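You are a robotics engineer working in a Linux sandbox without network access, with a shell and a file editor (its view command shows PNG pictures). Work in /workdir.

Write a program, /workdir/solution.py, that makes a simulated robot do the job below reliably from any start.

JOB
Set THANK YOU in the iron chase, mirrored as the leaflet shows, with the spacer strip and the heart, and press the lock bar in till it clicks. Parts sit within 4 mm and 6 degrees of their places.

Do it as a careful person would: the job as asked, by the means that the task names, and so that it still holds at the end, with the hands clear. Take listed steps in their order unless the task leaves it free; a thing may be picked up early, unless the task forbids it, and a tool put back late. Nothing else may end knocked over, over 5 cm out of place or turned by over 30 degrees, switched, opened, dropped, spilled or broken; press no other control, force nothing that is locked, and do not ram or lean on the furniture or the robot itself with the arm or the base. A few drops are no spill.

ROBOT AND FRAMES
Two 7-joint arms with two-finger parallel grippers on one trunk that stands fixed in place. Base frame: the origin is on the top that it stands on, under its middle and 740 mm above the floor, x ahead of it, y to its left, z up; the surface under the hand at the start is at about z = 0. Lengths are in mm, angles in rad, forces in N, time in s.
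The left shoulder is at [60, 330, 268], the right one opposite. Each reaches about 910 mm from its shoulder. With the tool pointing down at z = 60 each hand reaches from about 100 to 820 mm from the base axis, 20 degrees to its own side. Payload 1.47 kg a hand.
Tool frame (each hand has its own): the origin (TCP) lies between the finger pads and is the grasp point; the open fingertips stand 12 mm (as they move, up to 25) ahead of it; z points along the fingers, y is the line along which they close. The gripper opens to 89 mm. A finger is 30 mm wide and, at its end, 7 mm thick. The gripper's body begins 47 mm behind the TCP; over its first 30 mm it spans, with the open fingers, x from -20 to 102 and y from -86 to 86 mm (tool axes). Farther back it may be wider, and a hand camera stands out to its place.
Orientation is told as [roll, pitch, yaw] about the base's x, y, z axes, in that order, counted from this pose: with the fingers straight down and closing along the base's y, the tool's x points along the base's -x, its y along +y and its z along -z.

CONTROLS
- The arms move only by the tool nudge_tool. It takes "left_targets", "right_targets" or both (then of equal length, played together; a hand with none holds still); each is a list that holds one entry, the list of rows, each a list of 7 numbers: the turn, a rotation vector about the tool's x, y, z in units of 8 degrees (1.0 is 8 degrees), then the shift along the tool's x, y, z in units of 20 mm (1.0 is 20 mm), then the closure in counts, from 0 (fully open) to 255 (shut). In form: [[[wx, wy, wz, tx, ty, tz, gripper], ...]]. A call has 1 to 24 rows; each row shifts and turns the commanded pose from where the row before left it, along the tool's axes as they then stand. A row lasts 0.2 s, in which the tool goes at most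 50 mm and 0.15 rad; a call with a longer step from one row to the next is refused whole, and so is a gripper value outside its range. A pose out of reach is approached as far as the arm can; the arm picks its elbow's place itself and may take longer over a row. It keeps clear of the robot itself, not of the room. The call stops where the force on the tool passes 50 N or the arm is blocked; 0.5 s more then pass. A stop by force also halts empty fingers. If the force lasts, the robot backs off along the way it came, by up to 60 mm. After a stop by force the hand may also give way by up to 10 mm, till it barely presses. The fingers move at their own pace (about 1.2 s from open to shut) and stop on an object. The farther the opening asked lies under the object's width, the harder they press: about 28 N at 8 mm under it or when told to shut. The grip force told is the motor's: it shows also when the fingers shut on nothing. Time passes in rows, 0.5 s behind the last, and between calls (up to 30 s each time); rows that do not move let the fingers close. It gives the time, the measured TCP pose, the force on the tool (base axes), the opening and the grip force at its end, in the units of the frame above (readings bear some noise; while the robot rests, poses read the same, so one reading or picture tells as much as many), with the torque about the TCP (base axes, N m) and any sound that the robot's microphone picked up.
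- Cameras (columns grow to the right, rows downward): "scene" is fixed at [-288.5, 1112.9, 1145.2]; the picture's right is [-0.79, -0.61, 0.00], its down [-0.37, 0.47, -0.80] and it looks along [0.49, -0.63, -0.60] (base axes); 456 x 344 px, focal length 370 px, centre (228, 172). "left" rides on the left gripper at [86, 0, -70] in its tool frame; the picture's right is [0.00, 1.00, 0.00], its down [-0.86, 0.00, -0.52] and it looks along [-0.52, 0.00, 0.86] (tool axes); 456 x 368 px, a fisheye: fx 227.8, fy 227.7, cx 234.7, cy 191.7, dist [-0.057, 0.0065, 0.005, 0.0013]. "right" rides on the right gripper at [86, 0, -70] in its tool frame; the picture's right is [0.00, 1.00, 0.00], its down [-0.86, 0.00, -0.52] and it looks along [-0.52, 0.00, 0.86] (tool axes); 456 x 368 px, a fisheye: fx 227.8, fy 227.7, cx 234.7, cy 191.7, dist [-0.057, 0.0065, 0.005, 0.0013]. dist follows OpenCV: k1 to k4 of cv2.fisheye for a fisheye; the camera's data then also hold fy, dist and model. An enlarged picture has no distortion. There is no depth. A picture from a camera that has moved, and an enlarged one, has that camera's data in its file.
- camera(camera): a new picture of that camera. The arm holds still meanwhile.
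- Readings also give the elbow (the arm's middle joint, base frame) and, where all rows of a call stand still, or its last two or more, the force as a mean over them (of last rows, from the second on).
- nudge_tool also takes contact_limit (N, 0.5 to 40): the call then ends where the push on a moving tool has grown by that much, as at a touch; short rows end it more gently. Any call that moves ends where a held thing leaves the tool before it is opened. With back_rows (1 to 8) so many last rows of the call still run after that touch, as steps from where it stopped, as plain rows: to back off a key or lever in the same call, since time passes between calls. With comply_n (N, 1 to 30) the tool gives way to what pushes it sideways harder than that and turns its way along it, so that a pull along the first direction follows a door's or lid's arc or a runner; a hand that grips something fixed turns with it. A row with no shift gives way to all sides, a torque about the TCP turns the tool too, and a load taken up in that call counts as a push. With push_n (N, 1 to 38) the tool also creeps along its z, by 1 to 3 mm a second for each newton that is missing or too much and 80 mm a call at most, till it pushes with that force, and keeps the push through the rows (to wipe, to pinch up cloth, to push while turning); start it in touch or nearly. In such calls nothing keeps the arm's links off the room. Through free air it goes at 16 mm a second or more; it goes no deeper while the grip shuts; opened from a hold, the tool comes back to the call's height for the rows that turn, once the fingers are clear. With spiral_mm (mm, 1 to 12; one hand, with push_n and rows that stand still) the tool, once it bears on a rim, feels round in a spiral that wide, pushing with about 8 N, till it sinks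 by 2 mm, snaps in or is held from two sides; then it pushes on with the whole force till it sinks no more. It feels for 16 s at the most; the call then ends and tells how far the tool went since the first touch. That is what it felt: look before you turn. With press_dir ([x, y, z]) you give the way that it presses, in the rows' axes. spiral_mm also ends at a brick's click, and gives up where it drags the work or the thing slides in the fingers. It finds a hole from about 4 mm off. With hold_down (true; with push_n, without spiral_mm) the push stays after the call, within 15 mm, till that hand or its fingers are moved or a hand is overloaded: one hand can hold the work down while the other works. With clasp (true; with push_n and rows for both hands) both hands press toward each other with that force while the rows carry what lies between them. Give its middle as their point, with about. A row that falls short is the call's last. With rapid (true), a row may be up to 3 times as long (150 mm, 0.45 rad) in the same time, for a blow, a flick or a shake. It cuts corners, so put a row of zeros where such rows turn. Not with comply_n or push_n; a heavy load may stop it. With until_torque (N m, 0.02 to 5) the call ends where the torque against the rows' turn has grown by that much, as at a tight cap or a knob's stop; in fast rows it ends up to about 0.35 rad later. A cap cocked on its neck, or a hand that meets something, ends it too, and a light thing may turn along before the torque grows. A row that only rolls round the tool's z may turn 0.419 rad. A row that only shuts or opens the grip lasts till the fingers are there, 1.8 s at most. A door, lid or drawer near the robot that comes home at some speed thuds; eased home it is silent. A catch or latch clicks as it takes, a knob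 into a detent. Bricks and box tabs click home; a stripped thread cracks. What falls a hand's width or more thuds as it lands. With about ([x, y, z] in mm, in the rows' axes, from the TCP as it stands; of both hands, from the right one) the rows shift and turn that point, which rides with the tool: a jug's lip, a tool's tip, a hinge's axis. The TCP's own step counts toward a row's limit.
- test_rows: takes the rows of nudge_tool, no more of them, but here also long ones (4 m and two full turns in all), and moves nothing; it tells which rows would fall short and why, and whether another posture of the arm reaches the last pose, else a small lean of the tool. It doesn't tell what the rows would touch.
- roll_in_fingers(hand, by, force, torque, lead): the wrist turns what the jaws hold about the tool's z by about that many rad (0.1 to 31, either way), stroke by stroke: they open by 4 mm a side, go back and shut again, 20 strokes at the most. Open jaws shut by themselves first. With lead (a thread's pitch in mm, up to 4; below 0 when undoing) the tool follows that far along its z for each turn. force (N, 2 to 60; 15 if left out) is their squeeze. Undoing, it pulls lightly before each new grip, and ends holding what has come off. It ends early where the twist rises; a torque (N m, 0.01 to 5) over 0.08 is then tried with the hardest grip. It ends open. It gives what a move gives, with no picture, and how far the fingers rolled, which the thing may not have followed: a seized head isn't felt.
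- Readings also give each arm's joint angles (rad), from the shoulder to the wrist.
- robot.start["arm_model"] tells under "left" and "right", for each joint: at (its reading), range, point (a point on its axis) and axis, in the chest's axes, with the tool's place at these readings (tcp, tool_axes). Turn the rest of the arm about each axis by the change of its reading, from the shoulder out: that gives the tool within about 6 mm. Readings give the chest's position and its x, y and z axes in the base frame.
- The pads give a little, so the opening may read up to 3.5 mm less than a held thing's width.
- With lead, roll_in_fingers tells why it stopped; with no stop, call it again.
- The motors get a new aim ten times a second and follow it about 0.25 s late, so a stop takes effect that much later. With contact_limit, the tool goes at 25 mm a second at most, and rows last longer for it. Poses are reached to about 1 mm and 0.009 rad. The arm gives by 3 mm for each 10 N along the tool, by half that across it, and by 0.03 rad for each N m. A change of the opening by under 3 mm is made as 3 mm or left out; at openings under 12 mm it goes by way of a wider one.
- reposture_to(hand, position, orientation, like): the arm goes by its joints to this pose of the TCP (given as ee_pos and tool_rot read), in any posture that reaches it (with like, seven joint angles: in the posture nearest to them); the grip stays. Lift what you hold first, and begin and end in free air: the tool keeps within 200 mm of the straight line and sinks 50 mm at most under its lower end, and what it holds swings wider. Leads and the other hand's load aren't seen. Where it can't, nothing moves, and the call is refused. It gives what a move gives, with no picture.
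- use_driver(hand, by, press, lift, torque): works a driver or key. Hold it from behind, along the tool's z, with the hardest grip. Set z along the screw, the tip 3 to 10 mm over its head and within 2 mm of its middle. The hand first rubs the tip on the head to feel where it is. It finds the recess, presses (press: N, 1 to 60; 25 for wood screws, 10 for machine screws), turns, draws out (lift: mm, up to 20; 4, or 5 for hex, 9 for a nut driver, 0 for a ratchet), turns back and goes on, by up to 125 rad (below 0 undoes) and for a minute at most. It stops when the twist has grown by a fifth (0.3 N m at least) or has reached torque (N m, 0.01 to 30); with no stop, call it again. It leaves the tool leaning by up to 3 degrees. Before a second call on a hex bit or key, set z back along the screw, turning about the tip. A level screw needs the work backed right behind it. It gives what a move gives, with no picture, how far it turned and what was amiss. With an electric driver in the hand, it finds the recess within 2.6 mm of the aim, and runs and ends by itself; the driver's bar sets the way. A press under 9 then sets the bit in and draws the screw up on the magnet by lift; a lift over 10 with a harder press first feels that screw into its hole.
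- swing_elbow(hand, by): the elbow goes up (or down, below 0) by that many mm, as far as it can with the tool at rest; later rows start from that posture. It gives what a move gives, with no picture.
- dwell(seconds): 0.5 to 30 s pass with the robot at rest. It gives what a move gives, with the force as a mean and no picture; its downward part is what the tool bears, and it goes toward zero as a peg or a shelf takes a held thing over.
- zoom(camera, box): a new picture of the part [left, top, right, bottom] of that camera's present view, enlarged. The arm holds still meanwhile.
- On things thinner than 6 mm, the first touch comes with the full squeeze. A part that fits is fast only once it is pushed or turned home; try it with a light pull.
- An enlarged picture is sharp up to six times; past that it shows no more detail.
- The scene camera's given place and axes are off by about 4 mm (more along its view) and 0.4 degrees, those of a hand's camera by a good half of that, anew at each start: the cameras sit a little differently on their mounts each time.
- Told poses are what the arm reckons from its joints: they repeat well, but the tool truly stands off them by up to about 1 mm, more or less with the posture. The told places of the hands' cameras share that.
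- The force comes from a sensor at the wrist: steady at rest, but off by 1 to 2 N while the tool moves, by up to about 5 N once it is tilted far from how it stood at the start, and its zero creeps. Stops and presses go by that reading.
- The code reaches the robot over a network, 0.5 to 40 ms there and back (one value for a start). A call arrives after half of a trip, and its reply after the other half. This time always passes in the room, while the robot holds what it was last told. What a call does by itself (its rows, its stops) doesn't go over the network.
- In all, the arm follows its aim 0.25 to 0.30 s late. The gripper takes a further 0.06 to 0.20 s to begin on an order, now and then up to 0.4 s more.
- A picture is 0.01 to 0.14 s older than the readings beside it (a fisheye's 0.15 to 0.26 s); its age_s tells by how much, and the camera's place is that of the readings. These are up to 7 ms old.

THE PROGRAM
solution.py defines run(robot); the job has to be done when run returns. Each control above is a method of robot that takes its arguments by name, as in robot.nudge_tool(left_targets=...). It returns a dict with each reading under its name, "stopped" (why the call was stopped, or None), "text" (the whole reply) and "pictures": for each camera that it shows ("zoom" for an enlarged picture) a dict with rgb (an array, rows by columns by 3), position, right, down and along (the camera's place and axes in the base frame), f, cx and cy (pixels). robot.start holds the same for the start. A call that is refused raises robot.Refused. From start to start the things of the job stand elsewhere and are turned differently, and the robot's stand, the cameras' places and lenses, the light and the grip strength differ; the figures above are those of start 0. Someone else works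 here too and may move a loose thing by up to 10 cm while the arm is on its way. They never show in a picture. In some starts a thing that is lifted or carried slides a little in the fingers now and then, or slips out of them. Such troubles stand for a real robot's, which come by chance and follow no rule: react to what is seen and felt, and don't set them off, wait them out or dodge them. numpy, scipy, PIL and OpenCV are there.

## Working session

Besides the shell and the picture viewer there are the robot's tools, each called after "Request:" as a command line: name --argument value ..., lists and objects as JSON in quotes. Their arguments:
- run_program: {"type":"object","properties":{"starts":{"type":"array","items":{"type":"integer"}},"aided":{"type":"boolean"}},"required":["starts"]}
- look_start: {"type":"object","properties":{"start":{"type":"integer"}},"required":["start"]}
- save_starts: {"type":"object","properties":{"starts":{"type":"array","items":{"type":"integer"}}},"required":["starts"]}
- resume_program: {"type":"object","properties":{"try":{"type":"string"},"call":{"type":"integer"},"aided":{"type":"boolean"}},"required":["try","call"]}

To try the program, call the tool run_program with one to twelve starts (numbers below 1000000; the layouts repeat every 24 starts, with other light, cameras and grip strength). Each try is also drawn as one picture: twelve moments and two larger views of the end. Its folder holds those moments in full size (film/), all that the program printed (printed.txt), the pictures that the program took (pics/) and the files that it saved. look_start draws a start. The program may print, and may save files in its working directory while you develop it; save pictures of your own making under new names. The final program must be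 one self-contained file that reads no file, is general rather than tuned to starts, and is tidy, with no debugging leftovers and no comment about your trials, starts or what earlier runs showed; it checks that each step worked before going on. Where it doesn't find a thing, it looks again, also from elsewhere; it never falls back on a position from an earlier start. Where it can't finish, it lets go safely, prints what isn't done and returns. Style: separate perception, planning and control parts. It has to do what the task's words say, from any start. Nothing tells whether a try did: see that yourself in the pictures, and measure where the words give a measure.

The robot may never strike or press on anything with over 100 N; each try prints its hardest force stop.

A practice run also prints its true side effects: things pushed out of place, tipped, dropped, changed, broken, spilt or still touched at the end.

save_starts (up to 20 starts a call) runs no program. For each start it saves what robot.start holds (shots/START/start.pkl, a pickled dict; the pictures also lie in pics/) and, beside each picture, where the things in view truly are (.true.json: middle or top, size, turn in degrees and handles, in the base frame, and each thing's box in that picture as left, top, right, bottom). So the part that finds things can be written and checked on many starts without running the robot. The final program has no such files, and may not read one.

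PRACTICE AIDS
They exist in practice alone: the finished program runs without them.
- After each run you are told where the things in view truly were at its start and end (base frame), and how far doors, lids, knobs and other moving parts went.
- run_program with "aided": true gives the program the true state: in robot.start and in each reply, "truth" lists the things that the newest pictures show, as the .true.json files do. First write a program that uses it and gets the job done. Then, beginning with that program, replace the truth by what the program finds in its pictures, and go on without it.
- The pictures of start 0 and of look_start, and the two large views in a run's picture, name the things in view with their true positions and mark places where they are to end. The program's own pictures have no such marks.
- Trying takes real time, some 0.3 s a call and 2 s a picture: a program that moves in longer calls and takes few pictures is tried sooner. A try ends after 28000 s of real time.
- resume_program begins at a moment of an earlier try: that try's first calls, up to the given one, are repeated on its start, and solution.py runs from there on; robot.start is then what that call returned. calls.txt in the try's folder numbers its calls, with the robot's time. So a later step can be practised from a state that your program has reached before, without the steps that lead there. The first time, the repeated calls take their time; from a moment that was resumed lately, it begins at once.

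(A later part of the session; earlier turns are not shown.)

```bash
cd /workdir && cat src/b1_fitting.py
```

```text
# =============================================================================
# Perception
# =============================================================================

class View:
    """An undistorted picture and the pose of the camera that took it."""

    def __init__(self, picture, mount_error=np.eye(4)):
        left, _, right = np.linalg.svd(np.c_[picture["right"], picture["down"], picture["along"]])
        self.frame = pose(picture["position"], left @ right) @ mount_error
        self.eye = self.frame[:3, 3]
        self.focal = picture["f"]
        self.centre = np.array([picture["cx"], picture["cy"]]) - 0.5
        self.rgb = np.asarray(picture["rgb"], np.float32)
        self.tones = np.sqrt(cv2.GaussianBlur(self.rgb, (0, 0), 0.8) + 4)

    def project(self, points):
        local = (points - self.eye) @ self.frame[:3, :3]
        return local[..., :2] / np.maximum(local[..., 2:], 1.0) * self.focal + self.centre

    def shows(self, pixels, border=2):
        return ((pixels > border) & (pixels < np.array(self.rgb.shape[1::-1]) - 1 - border)).all(-1)

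    def pixels_per_mm(self, point):
        return self.focal / max((point - self.eye) @ self.frame[:3, 2], 1.0)


def sample(image, pixels):
    return cv2.remap(image, pixels.astype(np.float32), None, cv2.INTER_LINEAR,
                     borderMode=cv2.BORDER_REPLICATE)


@dataclass
class Edges:
    """Points on a model's visible edges, each with the edge's direction.

    Where `polar` is set, the picture gets brighter toward the right of that direction.
    """
    points: np.ndarray
    tangents: np.ndarray
    polar: np.ndarray

    def __add__(self, other):
        return Edges(np.r_[self.points, other.points], np.r_[self.tangents, other.tangents],
                     np.r_[self.polar, other.polar])

    def __getitem__(self, chosen):
        return Edges(self.points[chosen], self.tangents[chosen], self.polar[chosen])


def line_edges(lines, spacing, margin=0.0, polar=False):
    points, tangents = [np.zeros((0, 3))], [np.zeros((0, 3))]
    for start, end in np.array(lines, float):
        length = np.linalg.norm(end - start)
        count = max(int((length - 2 * margin) / spacing), 1)
        along = length / 2 + (np.arange(count) - (count - 1) / 2) * spacing
        tangents.append(np.tile(unit(end - start), (count, 1)))
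        points.append(start + along[:, None] * tangents[-1])
    points = np.vstack(points)
    return Edges(points, np.vstack(tangents), np.full(len(points), polar))


def outline_edges(outlines, height, spacing, margin=0.0, polar=False):
    return line_edges([((*a, height), (*b, height)) for outline in outlines
                       for a, b in zip(outline, np.roll(outline, -1, 0))], spacing, margin, polar)


@cache
def sharp_box_edges(shape):
    """A box's edges, and the normals of the two faces that meet at each point."""
    edges, normals = line_edges([], 1), []
    for along in np.eye(3):
        for first, second in ((1, 1), (1, -1), (-1, 1), (-1, -1)):
            a, b = first * np.roll(along, 1), second * np.roll(along, 2)
            line = line_edges([((a + b - along) * shape.half, (a + b + along) * shape.half)],
                              min(shape.half @ along / 6, 5.0), 1.5)
            edges += line
            normals += [(a, b)] * len(line.points)
    return edges, np.array(normals)


def box_edges(shape, eye):
    """The edges of a slightly rounded box, as they appear from the eye."""
    edges, normals = sharp_box_edges(shape)
    sight, corner = unit(eye - edges.points), normals.sum(1)
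    facing = (normals * sight[:, None]).sum(2)
    bulge = unit(np.where(facing.min(1)[:, None] > 0, corner, np.cross(edges.tangents, sight)))
    bulge *= np.sign((bulge * corner).sum(1))[:, None]
    points = edges.points + BEVEL * (bulge - corner)
    shown = (facing.max(1) > 0.06) & ((facing.min(1) < 0) | (facing.min(1) > 0.08))
    return Edges(points, edges.tangents, edges.polar)[shown]


@cache
def face_picture(shape, per_mm=8):
    """The shape's face from above, head up: 1 on the glyph, 0 beside it."""
    width, length = np.ceil(2 * shape.half[:2] * per_mm).astype(int)
    corners = [np.round(16 * per_mm * (shape.half[:2] + outline * (1, -1)) - 8).astype(np.int32)
               for outline in shape.face]
    return cv2.fillPoly(np.zeros((length, width), np.uint8), corners, 1, shift=4).astype(np.float32)


def on_glyph(shape, points):
    pixels = 8 * (shape.half[:2] + points[None, :, :2] * (1, -1))
    return sample(face_picture(shape), pixels)[0] > 0.5


@cache
def face_edges(shape):
    return outline_edges(shape.face, shape.half[2], 2.0, 0.3, polar=shape is not CHASE)


def glyph_edges(shape, eye):
    """Where the dark, raised glyph borders on the bright body of its block."""
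    edges = face_edges(shape)
    outward = np.cross(edges.tangents, Z)
    sight = eye - edges.points
    rise = shape.relief * sight / sight[:, 2:]
    wall_shows = (outward * sight).sum(1) > 0
    behind = edges.points + 0.7 * outward + np.where(wall_shows[:, None], rise, -rise)
    clear = ~on_glyph(shape, behind) & (abs(behind[:, :2]) < shape.half[:2] - 0.3).all(1)
    points = edges.points + np.outer(~wall_shows, shape.relief * Z)
    return Edges(points, edges.tangents, edges.polar)[clear]


@cache
def wall_edges(inner):
    """The top and the foot of the chase's outer or inner walls."""
    half = BED + RIM_BEVEL if inner else CHASE.half[:2] - RIM_BEVEL
    outline = np.array(rectangle(*-half, *half))[::-1 if inner else 1]
    return [outline_edges([outline], height, 3.0, 3.0, True)
            for height in (CHASE.half[2], -CHASE.half[2] + RIM_BEVEL)]


def chase_edges(eye):
    """The chase is darker than what lies behind it, and its rim brighter than its walls."""
    edges = face_edges(CHASE)
    for inner in (False, True):
        top, foot = wall_edges(inner)
        lean = (np.cross(top.tangents, Z) * unit(eye - top.points)).sum(1)
        edges += top[lean < -0.15 * inner] + replace(top, tangents=-top.tangents)[lean > 0.08]
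        if not inner:
            edges += foot[lean > 0]
    return edges


def visible_edges(shape, eye):
    if shape is CHASE:
        return chase_edges(eye)
    edges = box_edges(shape, eye)
    if shape.relief and unit(eye - shape.half[2] * Z)[2] > 0.25:
        sight = eye - edges.points
        for height in shape.half[2] + np.array([0.0, 0.5, 1.0]) * shape.relief:
            ahead = np.maximum(height - edges.points[:, 2:], 0) / sight[:, 2:]
            clear = ~on_glyph(shape, edges.points + ahead * sight)
            edges, sight = edges[clear], sight[clear]
        edges += glyph_edges(shape, eye)
    return edges


def hidden(points, eye, boxes):
    """Which of the points lie behind one of the boxes, each a pose and half its size."""
    result = np.zeros(len(points), bool)
    for frame, half in boxes:
        start = apply(inverse(frame), points)
        ray = apply(inverse(frame), eye) - start + 1e-9
        low, high = (-half - start) / ray, (half - start) / ray
        enter, leave = np.minimum(low, high).max(1), np.maximum(low, high).min(1)
        result |= (enter < leave) & (leave > 0) & (enter < 1)
    return result


def find_edges(view, edges, frame, reach):
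    """Searches across each edge; gives the edge's normal, the offset in pixels and the contrast."""
    points = apply(frame, edges.points)
    pixels = view.project(points)
    along = unit(view.project(points + edges.tangents @ frame[:3, :3].T) - pixels)
    across = np.c_[-along[:, 1], along[:, 0]]
    step = max(reach / 12, 0.5)
    offsets = np.arange(-np.ceil(reach / step) - 2, np.ceil(reach / step) + 2.5) * step
    line = pixels[:, None] + across[:, None] * offsets[:, None]
    profile = sum(sample(view.tones, line + k * along[:, None]) for k in (-2.5, 0, 2.5)) / 3
    slope = profile[:, 4:] - profile[:, :-4] if step < 0.6 else profile[:, 3:-1] - profile[:, 1:-3]
    contrast = np.where(edges.polar[:, None], slope @ np.array([0.8, 0.55, 0.2]),
                        np.linalg.norm(slope, axis=2))
    offsets = offsets[2:-2]
    peak = (contrast[:, 1:-1] >= contrast[:, :-2]) & (contrast[:, 1:-1] >= contrast[:, 2:])
    best = (peak * contrast[:, 1:-1] * np.exp(-(offsets[1:-1] / reach) ** 2)).argmax(1)
    rows = np.arange(len(best))
    before, top, after = (contrast[rows, best + k] for k in range(3))
    offset = offsets[best + 1] + step * np.clip(
        0.5 * (before - after) / (before - 2 * top + after - 1e-9), -1, 1)
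    return across, offset, top * (peak[rows, best] & view.shows(pixels))


@dataclass
class Fit:
    frame: np.ndarray
    score: float        # the share of the model's edges that the pictures confirm
    count: int = 0      # how many edge points were in view


def edges_in_view(views, model, frame, boxes):
    seen = []
    for view in views:
        edges = model(apply(inverse(frame), view.eye))
        points = apply(frame, edges.points)
        edges = edges[view.shows(view.project(points)) & ~hidden(points, view.eye, boxes)]
        if len(edges.points) > 3:
            seen.append((view, edges))
    return seen


def fit_edges(views, model, guess, reaches, slack=(10.0, 10.0, 10.0, 0.5, 0.5, 0.5), boxes=()):
    """Moves a model, within about `slack` of the guess, onto the edges in the pictures.

    `model` gives the edges for an eye in the model's frame; `reaches` are the search
    widths in mm, round by round; `boxes` may hide parts of it.
    """
    frame, stiffness = guess.copy(), np.diag(1 / np.square(slack))
    for count, reach in enumerate(reaches):
        if count % 3 == 0:
            seen = edges_in_view(views, model, frame, boxes)
            if not seen:
                return Fit(guess, 0.0)
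        slopes, errors, weights = [], [], []
        for view, edges in seen:
            width = max(reach * view.pixels_per_mm(frame[:3, 3]), 1.5)
            across, offset, contrast = find_edges(view, edges, frame, width)
            points = apply(frame, edges.points)
            moved = view.project(points + 0.1 * frame[:3, :3].T[:, None]) - view.project(points)
            gradient = (moved * across).sum(2).T / 0.1
            slopes.append(np.c_[gradient, np.cross(edges.points, gradient)] / width)
            errors.append(offset / width)
            weights.append(np.clip(contrast / 0.7 - 0.2, 0, 1) * (1 + edges.polar))
        slopes, errors, weights = np.vstack(slopes), np.hstack(errors), np.hstack(weights)
        drift = inverse(guess) @ frame
        drift = np.r_[drift[:3, 3], cv2.Rodrigues(drift[:3, :3])[0].ravel()]
        step = np.zeros(6)
        for _ in range(4):
            weighted = slopes.T * weights / (1 + ((errors - slopes @ step) / 0.35) ** 2)
            step = np.linalg.solve(weighted @ slopes + stiffness,
                                   weighted @ errors - stiffness @ drift)
        frame = frame @ pose(step[:3], rotation(step[3:]))
    confirmed = []
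    for view, edges in seen:
        scale = view.pixels_per_mm(frame[:3, 3])
        _, offset, contrast = find_edges(view, edges, frame, max(1.5 * scale, 4.0))
        confirmed += list(np.clip(contrast / 0.4 - 0.3, 0, 1)
                          * np.exp(-(offset / max(0.5 * scale, 1.2)) ** 2))
    return Fit(frame, np.mean(confirmed), len(confirmed))


def fit_shape(views, shape, guess, reach=2.5, **options):
    marks = np.r_[shape.corners(guess), [guess[:3, 3]]]
    views = [view for view in views if view.shows(view.project(marks)).any()]
    reaches = [*np.geomspace(reach, 0.6, 7), 0.6, 0.6]
    return fit_edges(views, lambda eye: visible_edges(shape, eye), guess, reaches, **options)


def camera_mount_error(view, tool, opening):
    """How the camera sits on its mount, from the outline of the open fingers; None if unclear."""
    y, tip = opening / 2, fingertip(opening)
    lines = np.array([((-14.3, y, tip - 24), (-14.3, y, tip - 4)),
                      ((-11.3, y, tip - 0.7), (11.3, y, tip - 0.7)),
                      ((13.5, y + 3, tip), (13.5, y + 6, tip)),
                      ((15, y + 7, tip - 4), (15, y + 7, tip - 15))])
    edges = line_edges([*lines[:, ::-1], *lines * (1, -1, 1)], 1.0, polar=True)
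    fit = fit_edges([view], lambda eye: edges, tool, [7, 6, 5, 4, 3, 2, 1.5, 1, 0.7, 0.6, 0.5],
                    slack=(8, 8, 8, 0.006, 0.006, 0.006))
    if fit.score > 0.65:
        return inverse(view.frame) @ tool @ inverse(fit.frame) @ view.frame
```

```bash
cd /workdir && cat src/b2_search.py
```

```text
class TopView:
    """Pictures taken from one place, laid side by side as a plan of the level `height`.

    Columns run along the base's x and rows against its y, so nothing is mirrored.
    """
    MM = 2.0

    def __init__(self, views, low, high, height=26.0, boxes=()):
        self.views, self.height, self.boxes = views, height, boxes
        self.eye = views[0].eye
        self.origin = np.array([low[0], high[1]], float)
        columns, rows = ((np.array(high) - low) / self.MM).astype(int)
        self.grid = self.place(np.stack(np.meshgrid(np.arange(columns), np.arange(rows)), -1))
        self.rgb = np.zeros((rows, columns, 3), np.float32)
        self.valid = np.zeros((rows, columns), bool)
        for view in views:
            pixels = view.project(self.grid)
            shown = view.shows(pixels)
            blur = 0.35 * self.MM * view.pixels_per_mm(self.grid[rows // 2, columns // 2])
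            rgb = sample(cv2.GaussianBlur(view.rgb, (0, 0), np.clip(blur, 0.4, 4)), pixels)
            both = shown & self.valid
            if both.sum() > 100:
                rgb *= np.median((self.rgb[both] + 2) / (rgb[both] + 2), axis=0)
            self.rgb[shown & ~both] = rgb[shown & ~both]
            self.valid |= shown
        self.valid &= ~hidden(self.grid.reshape(-1, 3), self.eye, boxes).reshape(rows, columns)
        self.tones = np.sqrt(self.rgb + 4)

    def place(self, pixels, height=None):
        """Where a thing at the given height is, if it shows at these pixels."""
        flat = self.origin + np.asarray(pixels) * (self.MM, -self.MM)
        points = np.concatenate([flat, np.full(flat[..., :1].shape, self.height)], -1)
        if height is None:
            return points
        return self.eye + (points - self.eye) * (height - self.eye[2]) / (self.height - self.eye[2])

    def pixel(self, points):
        points = self.eye + (points - self.eye) * ((self.height - self.eye[2])
                                                   / (points[..., 2:] - self.eye[2]))
        return (points[..., :2] - self.origin) / (self.MM, -self.MM)

    def footprint(self, frame, half):
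        """The pixels that a box covers."""
        hull = cv2.convexHull(np.round(self.pixel(apply(frame, CORNERS * half))).astype(np.int32))
        return cv2.fillConvexPoly(np.zeros(self.valid.shape, np.uint8), hull, 1) > 0

    def without(self, boxes):
        """A copy in which the table behind the boxes is left out."""
        other = copy(self)
        table = self.place(self.pixel(self.grid), 0.0).reshape(-1, 3)
        other.valid = self.valid & ~hidden(table, self.eye, boxes).reshape(self.valid.shape)
        return other

    def green(self):
        red, green, _ = cv2.split(self.rgb)
        return self.valid & (green > 1.25 * red + 4)


def kernel(width, height):
    return np.ones((int(height / TopView.MM) | 1, int(width / TopView.MM) | 1), np.uint8)


def morph(mask, operation, width, height):
    return cv2.morphologyEx(mask.astype(np.uint8), operation, kernel(width, height),
                            borderType=cv2.BORDER_CONSTANT, borderValue=0) > 0


def find_mat(tops):
    """The mat as a pose and half its size, or None."""
    points = np.vstack([top.place(np.argwhere(morph(top.green(), cv2.MORPH_OPEN, 30, 30))[:, ::-1],
                                  MAT_TOP)[:, :2] for top in tops])
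    if len(points) < 1000:
        return None
    cells = np.round((points - points.min(0)) / 10).astype(int)
    coarse = np.zeros(cells.max(0) + 1, np.uint8)
    coarse[tuple(cells.T)] = 1
    _, labels, stats, _ = cv2.connectedComponentsWithStats(coarse)
    areas = stats[labels[tuple(cells.T)], cv2.CC_STAT_AREA]
    middle, size, angle = cv2.minAreaRect(points[areas > 0.2 * areas.max()].astype(np.float32))
    return (pose((*middle, MAT_TOP / 2), rotation(np.radians(angle) * Z)),
            np.array([*size, MAT_TOP]) / 2)


def find_leaflet(tops, mat):
    """The foot of the leaflet, a long strip of bare paper behind the mat: its x and its two ends."""
    strips = []
    for top in tops:
        bright = top.rgb.max(2)
        paper = top.valid & (top.rgb.min(2) > 0.76 * bright) & (bright > 45)
        strip = morph(morph(paper, cv2.MORPH_CLOSE, 0, 6), cv2.MORPH_OPEN, 0, 160)
        strips.append(top.place(np.argwhere(strip)[:, ::-1], 0.0))
    points = np.vstack(strips)
    points = points[points[:, 0] > mat[0][0, 3] + mat[1][:2].min() - 30]
    if len(points) > 100:
        foot = points[points[:, 0] < points[:, 0].min() + 16]
        return foot[:, 0].min(), foot[:, 1].min(), foot[:, 1].max()


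def scan(top, image, rate, count):
    """The best places for a pattern at any turn: (value, pixel, heading), best first.

    `rate` gives the value at each pixel of an image in which the pattern runs along the rows.
    """
    side = int(np.hypot(*image.shape))
    middle = np.array(image.shape[::-1]) / 2
    usable = morph(top.valid, cv2.MORPH_ERODE, 6, 6).astype(np.float32)
    found = []
    for degrees in range(0, 180, 3):
        warp = cv2.getRotationMatrix2D(middle, -degrees, 1)
        warp[:, 2] += side / 2 - middle
        values = rate(*(cv2.warpAffine(layer, warp, (side, side)) for layer in (image, usable)))
        for _ in range(3):
            _, value, _, at = cv2.minMaxLoc(values)
            cv2.circle(values, at, 15, -1e3, -1)
            found.append((value, cv2.invertAffineTransform(warp) @ (*at, 1), np.radians(degrees)))
    best = []
    for value, at, angle in sorted(found, key=lambda entry: -entry[0]):
        if len(best) < count and all(np.linalg.norm(at - other) > 16
                                     or abs(np.sin(angle - turned)) > 0.3
                                     for _, other, turned in best):
            best.append((value, at, angle))
    return best


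def shifted(image, right, down):
    """The image as seen from that many mm farther right and down."""
    return np.roll(image, (-round(down / TopView.MM), -round(right / TopView.MM)), (0, 1))


def mean(image, width, height):
    return cv2.blur(image, kernel(width, height).shape[::-1])


def scan_bright_rectangles(top, image, length, widths, count):
    def rate(turned, usable):
        sides = []
        for right, down, span, gaps in ((0, 1, (0.9 * length, 0), widths),
                                        (1, 0, (0, 0.8 * min(widths)), [length])):
            slope = cv2.Sobel(turned, -1, right, down, scale=0.25) * usable
            slope = mean(slope / (abs(slope) + 1.5), *span)
            rise, fall = (cv2.dilate(sign * slope, kernel(8 * right, 4 * down)) for sign in (1, -1))
            sides.append(np.max([np.minimum(shifted(rise, -right * gap / 2, -down * gap / 2),
                                            shifted(fall, right * gap / 2, down * gap / 2))
                                 for gap in gaps], 0))
        return sides[0] + 0.5 * sides[1]
    return scan(top, image, rate, count)


def colours(views, frame, points):
    """The colours at some of a part's points, from the picture that shows most of them."""
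    pixels = [view.project(apply(frame, points)) for view in views]
    best = np.argmax([view.shows(at).sum() for view, at in zip(views, pixels)])
    shown = views[best].shows(pixels[best])
    return 1 + sample(views[best].rgb, pixels[best][None])[0][shown if shown.sum() > 2 else ...]


def best_fit(views, shape, guesses, reach, **options):
    return max((fit_shape(views, shape, guess, reach, **options) for guess in guesses),
               key=lambda fit: fit.score)


def spread(frame, reach, heights=(0,)):
    """Poses around a frame, shifted in its own plane and to the given heights."""
    return [frame @ pose(shift) for shift in product((0, -reach, reach), (0, -reach, reach), heights)]


def label_strength(views, frame):
    """How much the place of the chase's label looks like brass, from 0 to 1."""
    points = [(x, y, CHASE.half[2]) for x in (-23, -19, -15, 15, 19, 23) for y in (60, 62, 64)]
    red, _, blue = np.median(colours(views, frame, points), axis=0)
    return np.clip((red - blue) / (red + 30), 0, 1)


def find_chase(top):
    """Looks for the dark rim, and takes the end with the brass label for the head."""
    def rate(turned, usable):
        x, y = (CHASE.half[:2] + BED) / 2
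        long, short = mean(turned * usable, 2 * x, 10), mean(turned * usable, 10, 2 * y)
        walls = [shifted(long, 0, y), shifted(long, 0, -y), shifted(short, x, 0),
                 shifted(short, -x, 0)]
        return sum(walls) + 2 * np.min(walls, 0)
    valley = cv2.morphologyEx(top.tones[..., 1], cv2.MORPH_BLACKHAT, kernel(36, 36))
    (_, at, angle), = scan(top, np.tanh(valley / 2.5), rate, 1)
    guess = pose(top.place(at, MAT_TOP + CHASE.size[2]) - CHASE.half[2] * Z, rotation(angle * Z))
    away = unit((guess[:3, 3] - top.eye) * (1, 1, 0))
    fit = best_fit(top.views, CHASE, [pose(k * away) @ guess for k in (0, 4, 8)], 6.0,
                   boxes=top.boxes, slack=(10, 10, 4, 0.08, 0.08, 0.3))
    guess = max((fit.frame, fit.frame @ turn(np.pi * Z)),
                key=lambda frame: label_strength(top.views, frame))
    return fit_shape(top.views, CHASE, guess, boxes=top.boxes, slack=(4, 4, 4, 0.05, 0.05, 0.1))


def looks_like(shape, views, frame):
    """Whether the part's upper side has the colours that it should have."""
    if shape is CHASE:
        return label_strength(views, frame) > 0.25
    if shape.relief:
        points = PATCH[np.all(abs(PATCH) < shape.half - 2, -1)] + shape.half[2] * Z
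        dark = np.median(colours(views, frame, points[on_glyph(shape, points)] + shape.relief * Z), 0)
        light = np.percentile(colours(views, frame, points[~on_glyph(shape, points)]), 75, axis=0)
        return (light[0] > 1.25 * dark[0] and light[0] > 1.5 * light[2]
                and dark[2] / dark[0] > light[2] / light[0] - 0.05)
    up = 1 + np.argmax(abs(frame[2, 1:3]))
    line = np.outer(np.linspace(-62, 62, 32), X) + np.eye(3)[up] * shape.half * np.sign(frame[2, up])
    beside = np.eye(3)[3 - up] * (shape.half + 3.5)
    (red, green, blue), left, right = (np.percentile(colours(views, frame, line + k * beside), 60, 0)
                                       for k in (0, 1, -1))
    return (blue > 1.15 * max(left[2], right[2]) and green < 1.25 * red
            and (blue > 0.79 * red) == (shape is LOCK_BAR))


def shows_slots(views, frame):
    """Whether the lock bar's side that is toward the frame's z has the face's two dark slots."""
    across = np.arange(-6.5, 7.0, 1.0)
    for sign in (1, -1):
        profile = np.array([np.median(colours(views, frame, [
            (sign * x, y, LOCK_BAR.half[2]) for x in range(25, 56, 3)])[:, 1]) for y in across])
        k = 3 + profile[3:-3].argmin()
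        if profile[k] > 0.62 * min(profile[:k].max(), profile[k + 1:].max()):
            return False
    return True


def fit_strip(views, shape, spot, angle, boxes=()):
    """The best fit for the spacer or the lock bar, upright or on its side, near the spot."""
    eye, guesses = views[0].eye, []
    for roll, height in ((0.0, shape.size[2]), (np.pi / 2, shape.size[1])):
        for ground, slope in ((MAT_TOP, 0), (0, 0), (MAT_TOP, 0.1), (MAT_TOP, -0.1)):
            top = eye + (spot - eye) * (ground + height - eye[2]) / (spot[2] - eye[2])
            guesses.append(pose(top - height / 2 * Z, rotation(angle * Z))
                           @ turn(slope * Y) @ turn(roll * X))
    return best_fit(views, shape, guesses, 4.5, boxes=boxes, slack=(10, 3, 3, 0.1, 0.1, 0.1))


def find_strips(top):
    """Fits for whatever might be the spacer or the lock bar: a list of (shape, fit)."""
    found = []
    for value, at, angle in scan_bright_rectangles(top, top.tones[..., 2], 139, (8, 12, 16, 20), 4):
        for shape in STRIPS:
            flat = pose(top.place(at) - shape.half[1] * Z, rotation(angle * Z)) @ turn(np.pi / 2 * X)
            if value > 0.3 and looks_like(shape, top.views, flat):
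                fit = fit_strip(top.views, shape, top.place(at), angle, top.boxes)
                if fit.count > 40 and looks_like(shape, top.views, fit.frame):
                    found.append((shape, fit))
    return found


PATCH = 2.0 * np.stack(np.meshgrid(np.arange(-24, 25), np.arange(24, -25, -1), [0]), -1)[:, :, 0]


@cache
def face_patterns():
    """Every block's face at every turn, on a 2 mm grid: its key, its pattern and its area."""
    keys, patterns, areas = [], [], []
    for shape in BLOCKS.values():
        blurred = cv2.GaussianBlur(face_picture(shape), (0, 0), 8)
        for angle in np.radians(np.arange(0, 180 if shape.reversible else 360, 12)):
            local = PATCH[10:-10, 10:-10] @ rotation(angle * Z)
            area = (abs(local[..., :2]) < shape.half[:2]).all(-1).ravel()
            pattern = -sample(blurred, 8 * (shape.half[:2] + local[..., :2] * (1, -1))).ravel()
            keys.append((shape, angle))
            patterns.append(unit((pattern - pattern[area].mean()) * area))
            areas.append(area)
    return keys, np.array(patterns, np.float32), np.array(areas, np.float32)


def identify_block(views, spot, boxes=()):
    """Which block's face, level or tilted, shows near the spot: (shape, fit) or None."""
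    view = max(views, key=lambda view: view.shows(view.project(spot + PATCH[::3, ::3])).sum())
    feature = cv2.GaussianBlur(view.tones @ np.float32([1, 0, -0.4]), (0, 0),
                               np.clip(0.7 * view.pixels_per_mm(spot), 0.3, 6))
    keys, patterns, areas = face_patterns()
    matches = []
    for tilt in [0 * X] + [0.38 * rotation(k * np.pi / 4 * Z) @ X for k in range(8)]:
        plane = pose(spot, rotation(tilt))
        patch = sample(feature, view.project(apply(plane, PATCH)))
        windows = np.lib.stride_tricks.sliding_window_view(patch - patch.mean(), (29, 29))
        windows = windows.reshape(-1, 29 * 29).T
        variance = areas @ windows ** 2 - (areas @ windows) ** 2 / areas.sum(1, keepdims=True)
        likeness = patterns @ windows / np.sqrt(variance + 0.1 * areas.sum(1, keepdims=True))
        for k in np.argsort(-likeness.max(1))[:3]:
            (shape, angle), (row, column) = keys[k], divmod(likeness[k].argmax(), 21)
            depth = (shape.half[2] + shape.relief / 2) * Z
            matches.append((likeness[k].max(), shape,
                            plane @ pose(PATCH[row + 14, column + 14] - depth, rotation(angle * Z))))
    matches.sort(key=lambda match: -match[0])
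    fits = [(likeness, shape, fit_shape(views, shape, guess, 3.0, boxes=boxes,
                                        slack=(6, 6, 6, 0.3, 0.3, 0.3)))
            for likeness, shape, guess in matches[:4] if likeness > 0.55]
    fits = [entry for entry in fits if looks_like(entry[1], views, entry[2].frame)]
    if fits:
        return max(fits, key=lambda entry: entry[0] + 2 * entry[2].score)[1:]


def block_spots(top, skip):
    """Places with dark strokes and edges that run all ways, outside the pixels to skip."""
    red, usable = top.tones[..., 0], morph(top.valid & ~skip, cv2.MORPH_ERODE, 4, 4)
    slope = (cv2.Sobel(red, -1, 1, 0) + 1j * cv2.Sobel(red, -1, 0, 1)) / 4
    strength = np.clip(abs(slope) - 0.5, 0, 1.5) * usable
    direction = strength * np.exp(2j * np.angle(slope))
    stroke = cv2.morphologyEx(red, cv2.MORPH_BLACKHAT, kernel(40, 40))
    stroke = np.clip(stroke - 1, 0, 1) * (usable & ~morph(top.green(), cv2.MORPH_DILATE, 4, 4))
    strength, along, across, stroke = (cv2.GaussianBlur(layer, (0, 0), 11 / top.MM) for layer in
                                       (strength, direction.real, direction.imag, stroke))
    busy = np.sqrt(np.maximum(strength - np.hypot(along, across), 0) * np.minimum(stroke, 0.3))
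    spots = []
    while len(spots) < 16 and busy.max() > 0.24:
        at = cv2.minMaxLoc(busy)[3]
        spots.append(top.place(at, 28.0))
        cv2.circle(busy, at, int(30 / top.MM), 0, -1)
    return spots


class Camera:
    """The camera on one hand.  It takes pictures where the hand stands and never moves it."""

    def __init__(self, robot, hand):
        self.robot, self.hand = robot, hand
        self.lens = robot.start["pictures"][hand.side]
        self.mount_error = None

    def zoom(self, points):
        """An enlarged picture that shows the points, as far as they are in sight."""
        lens, error = self.lens, np.eye(4) if self.mount_error is None else self.mount_error
        local = apply(inverse(self.hand.pose @ CAMERA_IN_TOOL @ error), points)
        angle = np.arctan2(np.hypot(local[:, 0], local[:, 1]), local[:, 2]).clip(0, 1.4)
        radius = angle * np.polyval([*lens["dist"][::-1], 1], angle ** 2)
        pixels = lens["f"] * radius[:, None] * unit(local[:, :2]) + (lens["cx"], lens["cy"])
        size = np.array(lens["rgb"].shape[1::-1])
        low = np.clip(pixels.min(0), 0, size - 30)
        high = np.clip(pixels.max(0), low + 30, size)
        reply = self.robot.zoom(camera=self.hand.side, box=[*low.tolist(), *high.tolist()])
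        return View(reply["pictures"]["zoom"], error)

    def own_boxes(self):
        """The parts of the hand that may hide things."""
        return placed(self.hand.pose, grown(finger_boxes(self.hand.opening), 1.2)
                      + [box((-25, -90, -90), (25, 90, -40))])

    def calibrate(self):
        """Finds how the camera sits on its mount, unless that is known; the fingers are open."""
        if self.mount_error is None:
            view = self.zoom(apply(self.hand.pose, CORNERS * (20, 60, 15) + 4 * Z))
            self.mount_error = camera_mount_error(view, self.hand.pose, self.hand.opening)

    def top_view(self, low, high, tiles=2):
        xs, ys = (np.linspace(low[k], high[k], tiles + 1) for k in (0, 1))
        views = [self.zoom([(x, y, 20) for x in np.linspace(x0 - 10, x1 + 10, 3)
                            for y in np.linspace(y0 - 10, y1 + 10, 3)])
                 for x0, x1 in zip(xs, xs[1:]) for y0, y1 in zip(ys, ys[1:])]
        return TopView(views, low, high, boxes=self.own_boxes())

    def close_views(self, shape, frame, margin):
        """One picture of a block, or one of each half of a long part."""
        corners = CORNERS * (shape.half + margin)
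        if shape.relief:
            return [self.zoom(apply(frame, corners))]
        return [self.zoom(apply(frame, corners * (0.55, 1, 1) + 0.45 * end * corners[-1] * X))
                for end in (1, -1)]

    def find_parts(self, top, known, thorough):
        """Sightings (shape, fit) in a top view, outside the `known` boxes."""
        skip = np.zeros_like(top.valid)
        for frame, half in known:
            skip |= top.footprint(frame, half)
        found, chase = find_strips(top), find_chase(top)
        if chase.score > 0.55 and looks_like(CHASE, top.views, chase.frame):
            found.append((CHASE, chase))
            for frame, half in placed(chase.frame, chase_boxes()[1:]):
                skip |= top.footprint(frame, half + 2)
        for spot in block_spots(top, skip):
            match = identify_block(top.views, spot, top.boxes)
            if thorough and (not match or match[1].score < 0.8):
                match = identify_block([self.zoom(spot + 45 * CORNERS * (1, 1, 0.3))], spot, top.boxes)
            found += [match] if match else []
        return [(shape, fit) for shape, fit in found if fit.score > 0.55]

    def measure(self, shape, guess, boxes):
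        """The pose of a lying part near the guess, or None if it isn't there."""
        views, boxes = self.close_views(shape, guess, 18), boxes + self.own_boxes()
        fits = [fit_shape(views, shape, guess, reach, boxes=boxes) for reach in (2.0, 5.0)]
        if max(fit.score for fit in fits) < 0.85:
            spot = guess[:3, 3] + 10 * Z
            if shape in STRIPS:
                fits.append(fit_strip(views, shape, spot, heading(guess), boxes))
            else:
                match = identify_block(views, spot, boxes)
                fits += [match[1]] if match and match[0] is shape else []
        fit = max(fits, key=lambda fit: fit.score)
        fit = fit_shape(views, shape, nearest_twin(shape, fit.frame, guess), 1.2, boxes=boxes)
        if fit.score > 0.62 and looks_like(shape, views, fit.frame):
            return fit.frame, views

    def measure_held(self, shape, grasp):
        """The tool's pose in the frame of the part that it holds, or None if that is unclear."""
        guess, boxes = self.hand.pose @ inverse(grasp), self.own_boxes()
        views = self.close_views(shape, guess, 7)
        across = abs(grasp[:3, 1])
        slack = np.r_[4 - 3.7 * across, 0.008 + 0.15 * across]
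        fit = fit_shape(views, shape, guess, boxes=boxes, slack=slack)
        if fit.score < 0.8:
            slides = [guess @ pose(grasp[:3, :3] @ (x, 0, z), rotation(angle * across))
                      for x in (-10, -5, 0, 5, 10) for z in (0, 4) for angle in (-0.2, 0, 0.2)]
            fit = best_fit(views, shape, [fit.frame] + slides, 3.0, boxes=boxes, slack=slack)
        if fit.score > 0.55:
            return inverse(fit.frame) @ self.hand.pose

    def measure_offered(self, shape, guess, boxes):
        """The pose of a strip that the other hand holds out, or None."""
        fit = fit_shape(self.close_views(shape, guess, 9), shape, guess, 3.5,
                        boxes=boxes + self.own_boxes(), slack=(2, 2, 2, 0.02, 0.02, 0.02))
        return fit.frame if fit.score > 0.4 else None

    def measure_chase(self, guess, contents, boxes, rough):
        """The chase's pose near the guess, or None.  Only a rough guess is tilted to fit."""
        views = self.close_views(CHASE, guess, (10, 10, 0))
        boxes = boxes + self.own_boxes() + grown(placed(guess, contents), 1.5)
        guesses, slack = spread(guess, 3.5), (5, 5, 1.5, 0.001, 0.001, 0.1)
        if rough:
            level = pose(guess[:3, 3], rotation(heading(guess) * Z))
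            guesses = spread(guess, 5, (-3, 3)) + spread(level, 5, (-3, 3))
            slack = (5, 5, 4, 0.05, 0.05, 0.1)
        fit = best_fit(views, CHASE, guesses, 3.5, boxes=boxes, slack=slack)
        fit = best_fit(views, CHASE, spread(fit.frame, 1.2), 1.5, boxes=boxes, slack=slack)
        return fit.frame if fit.score > 0.6 else None
```

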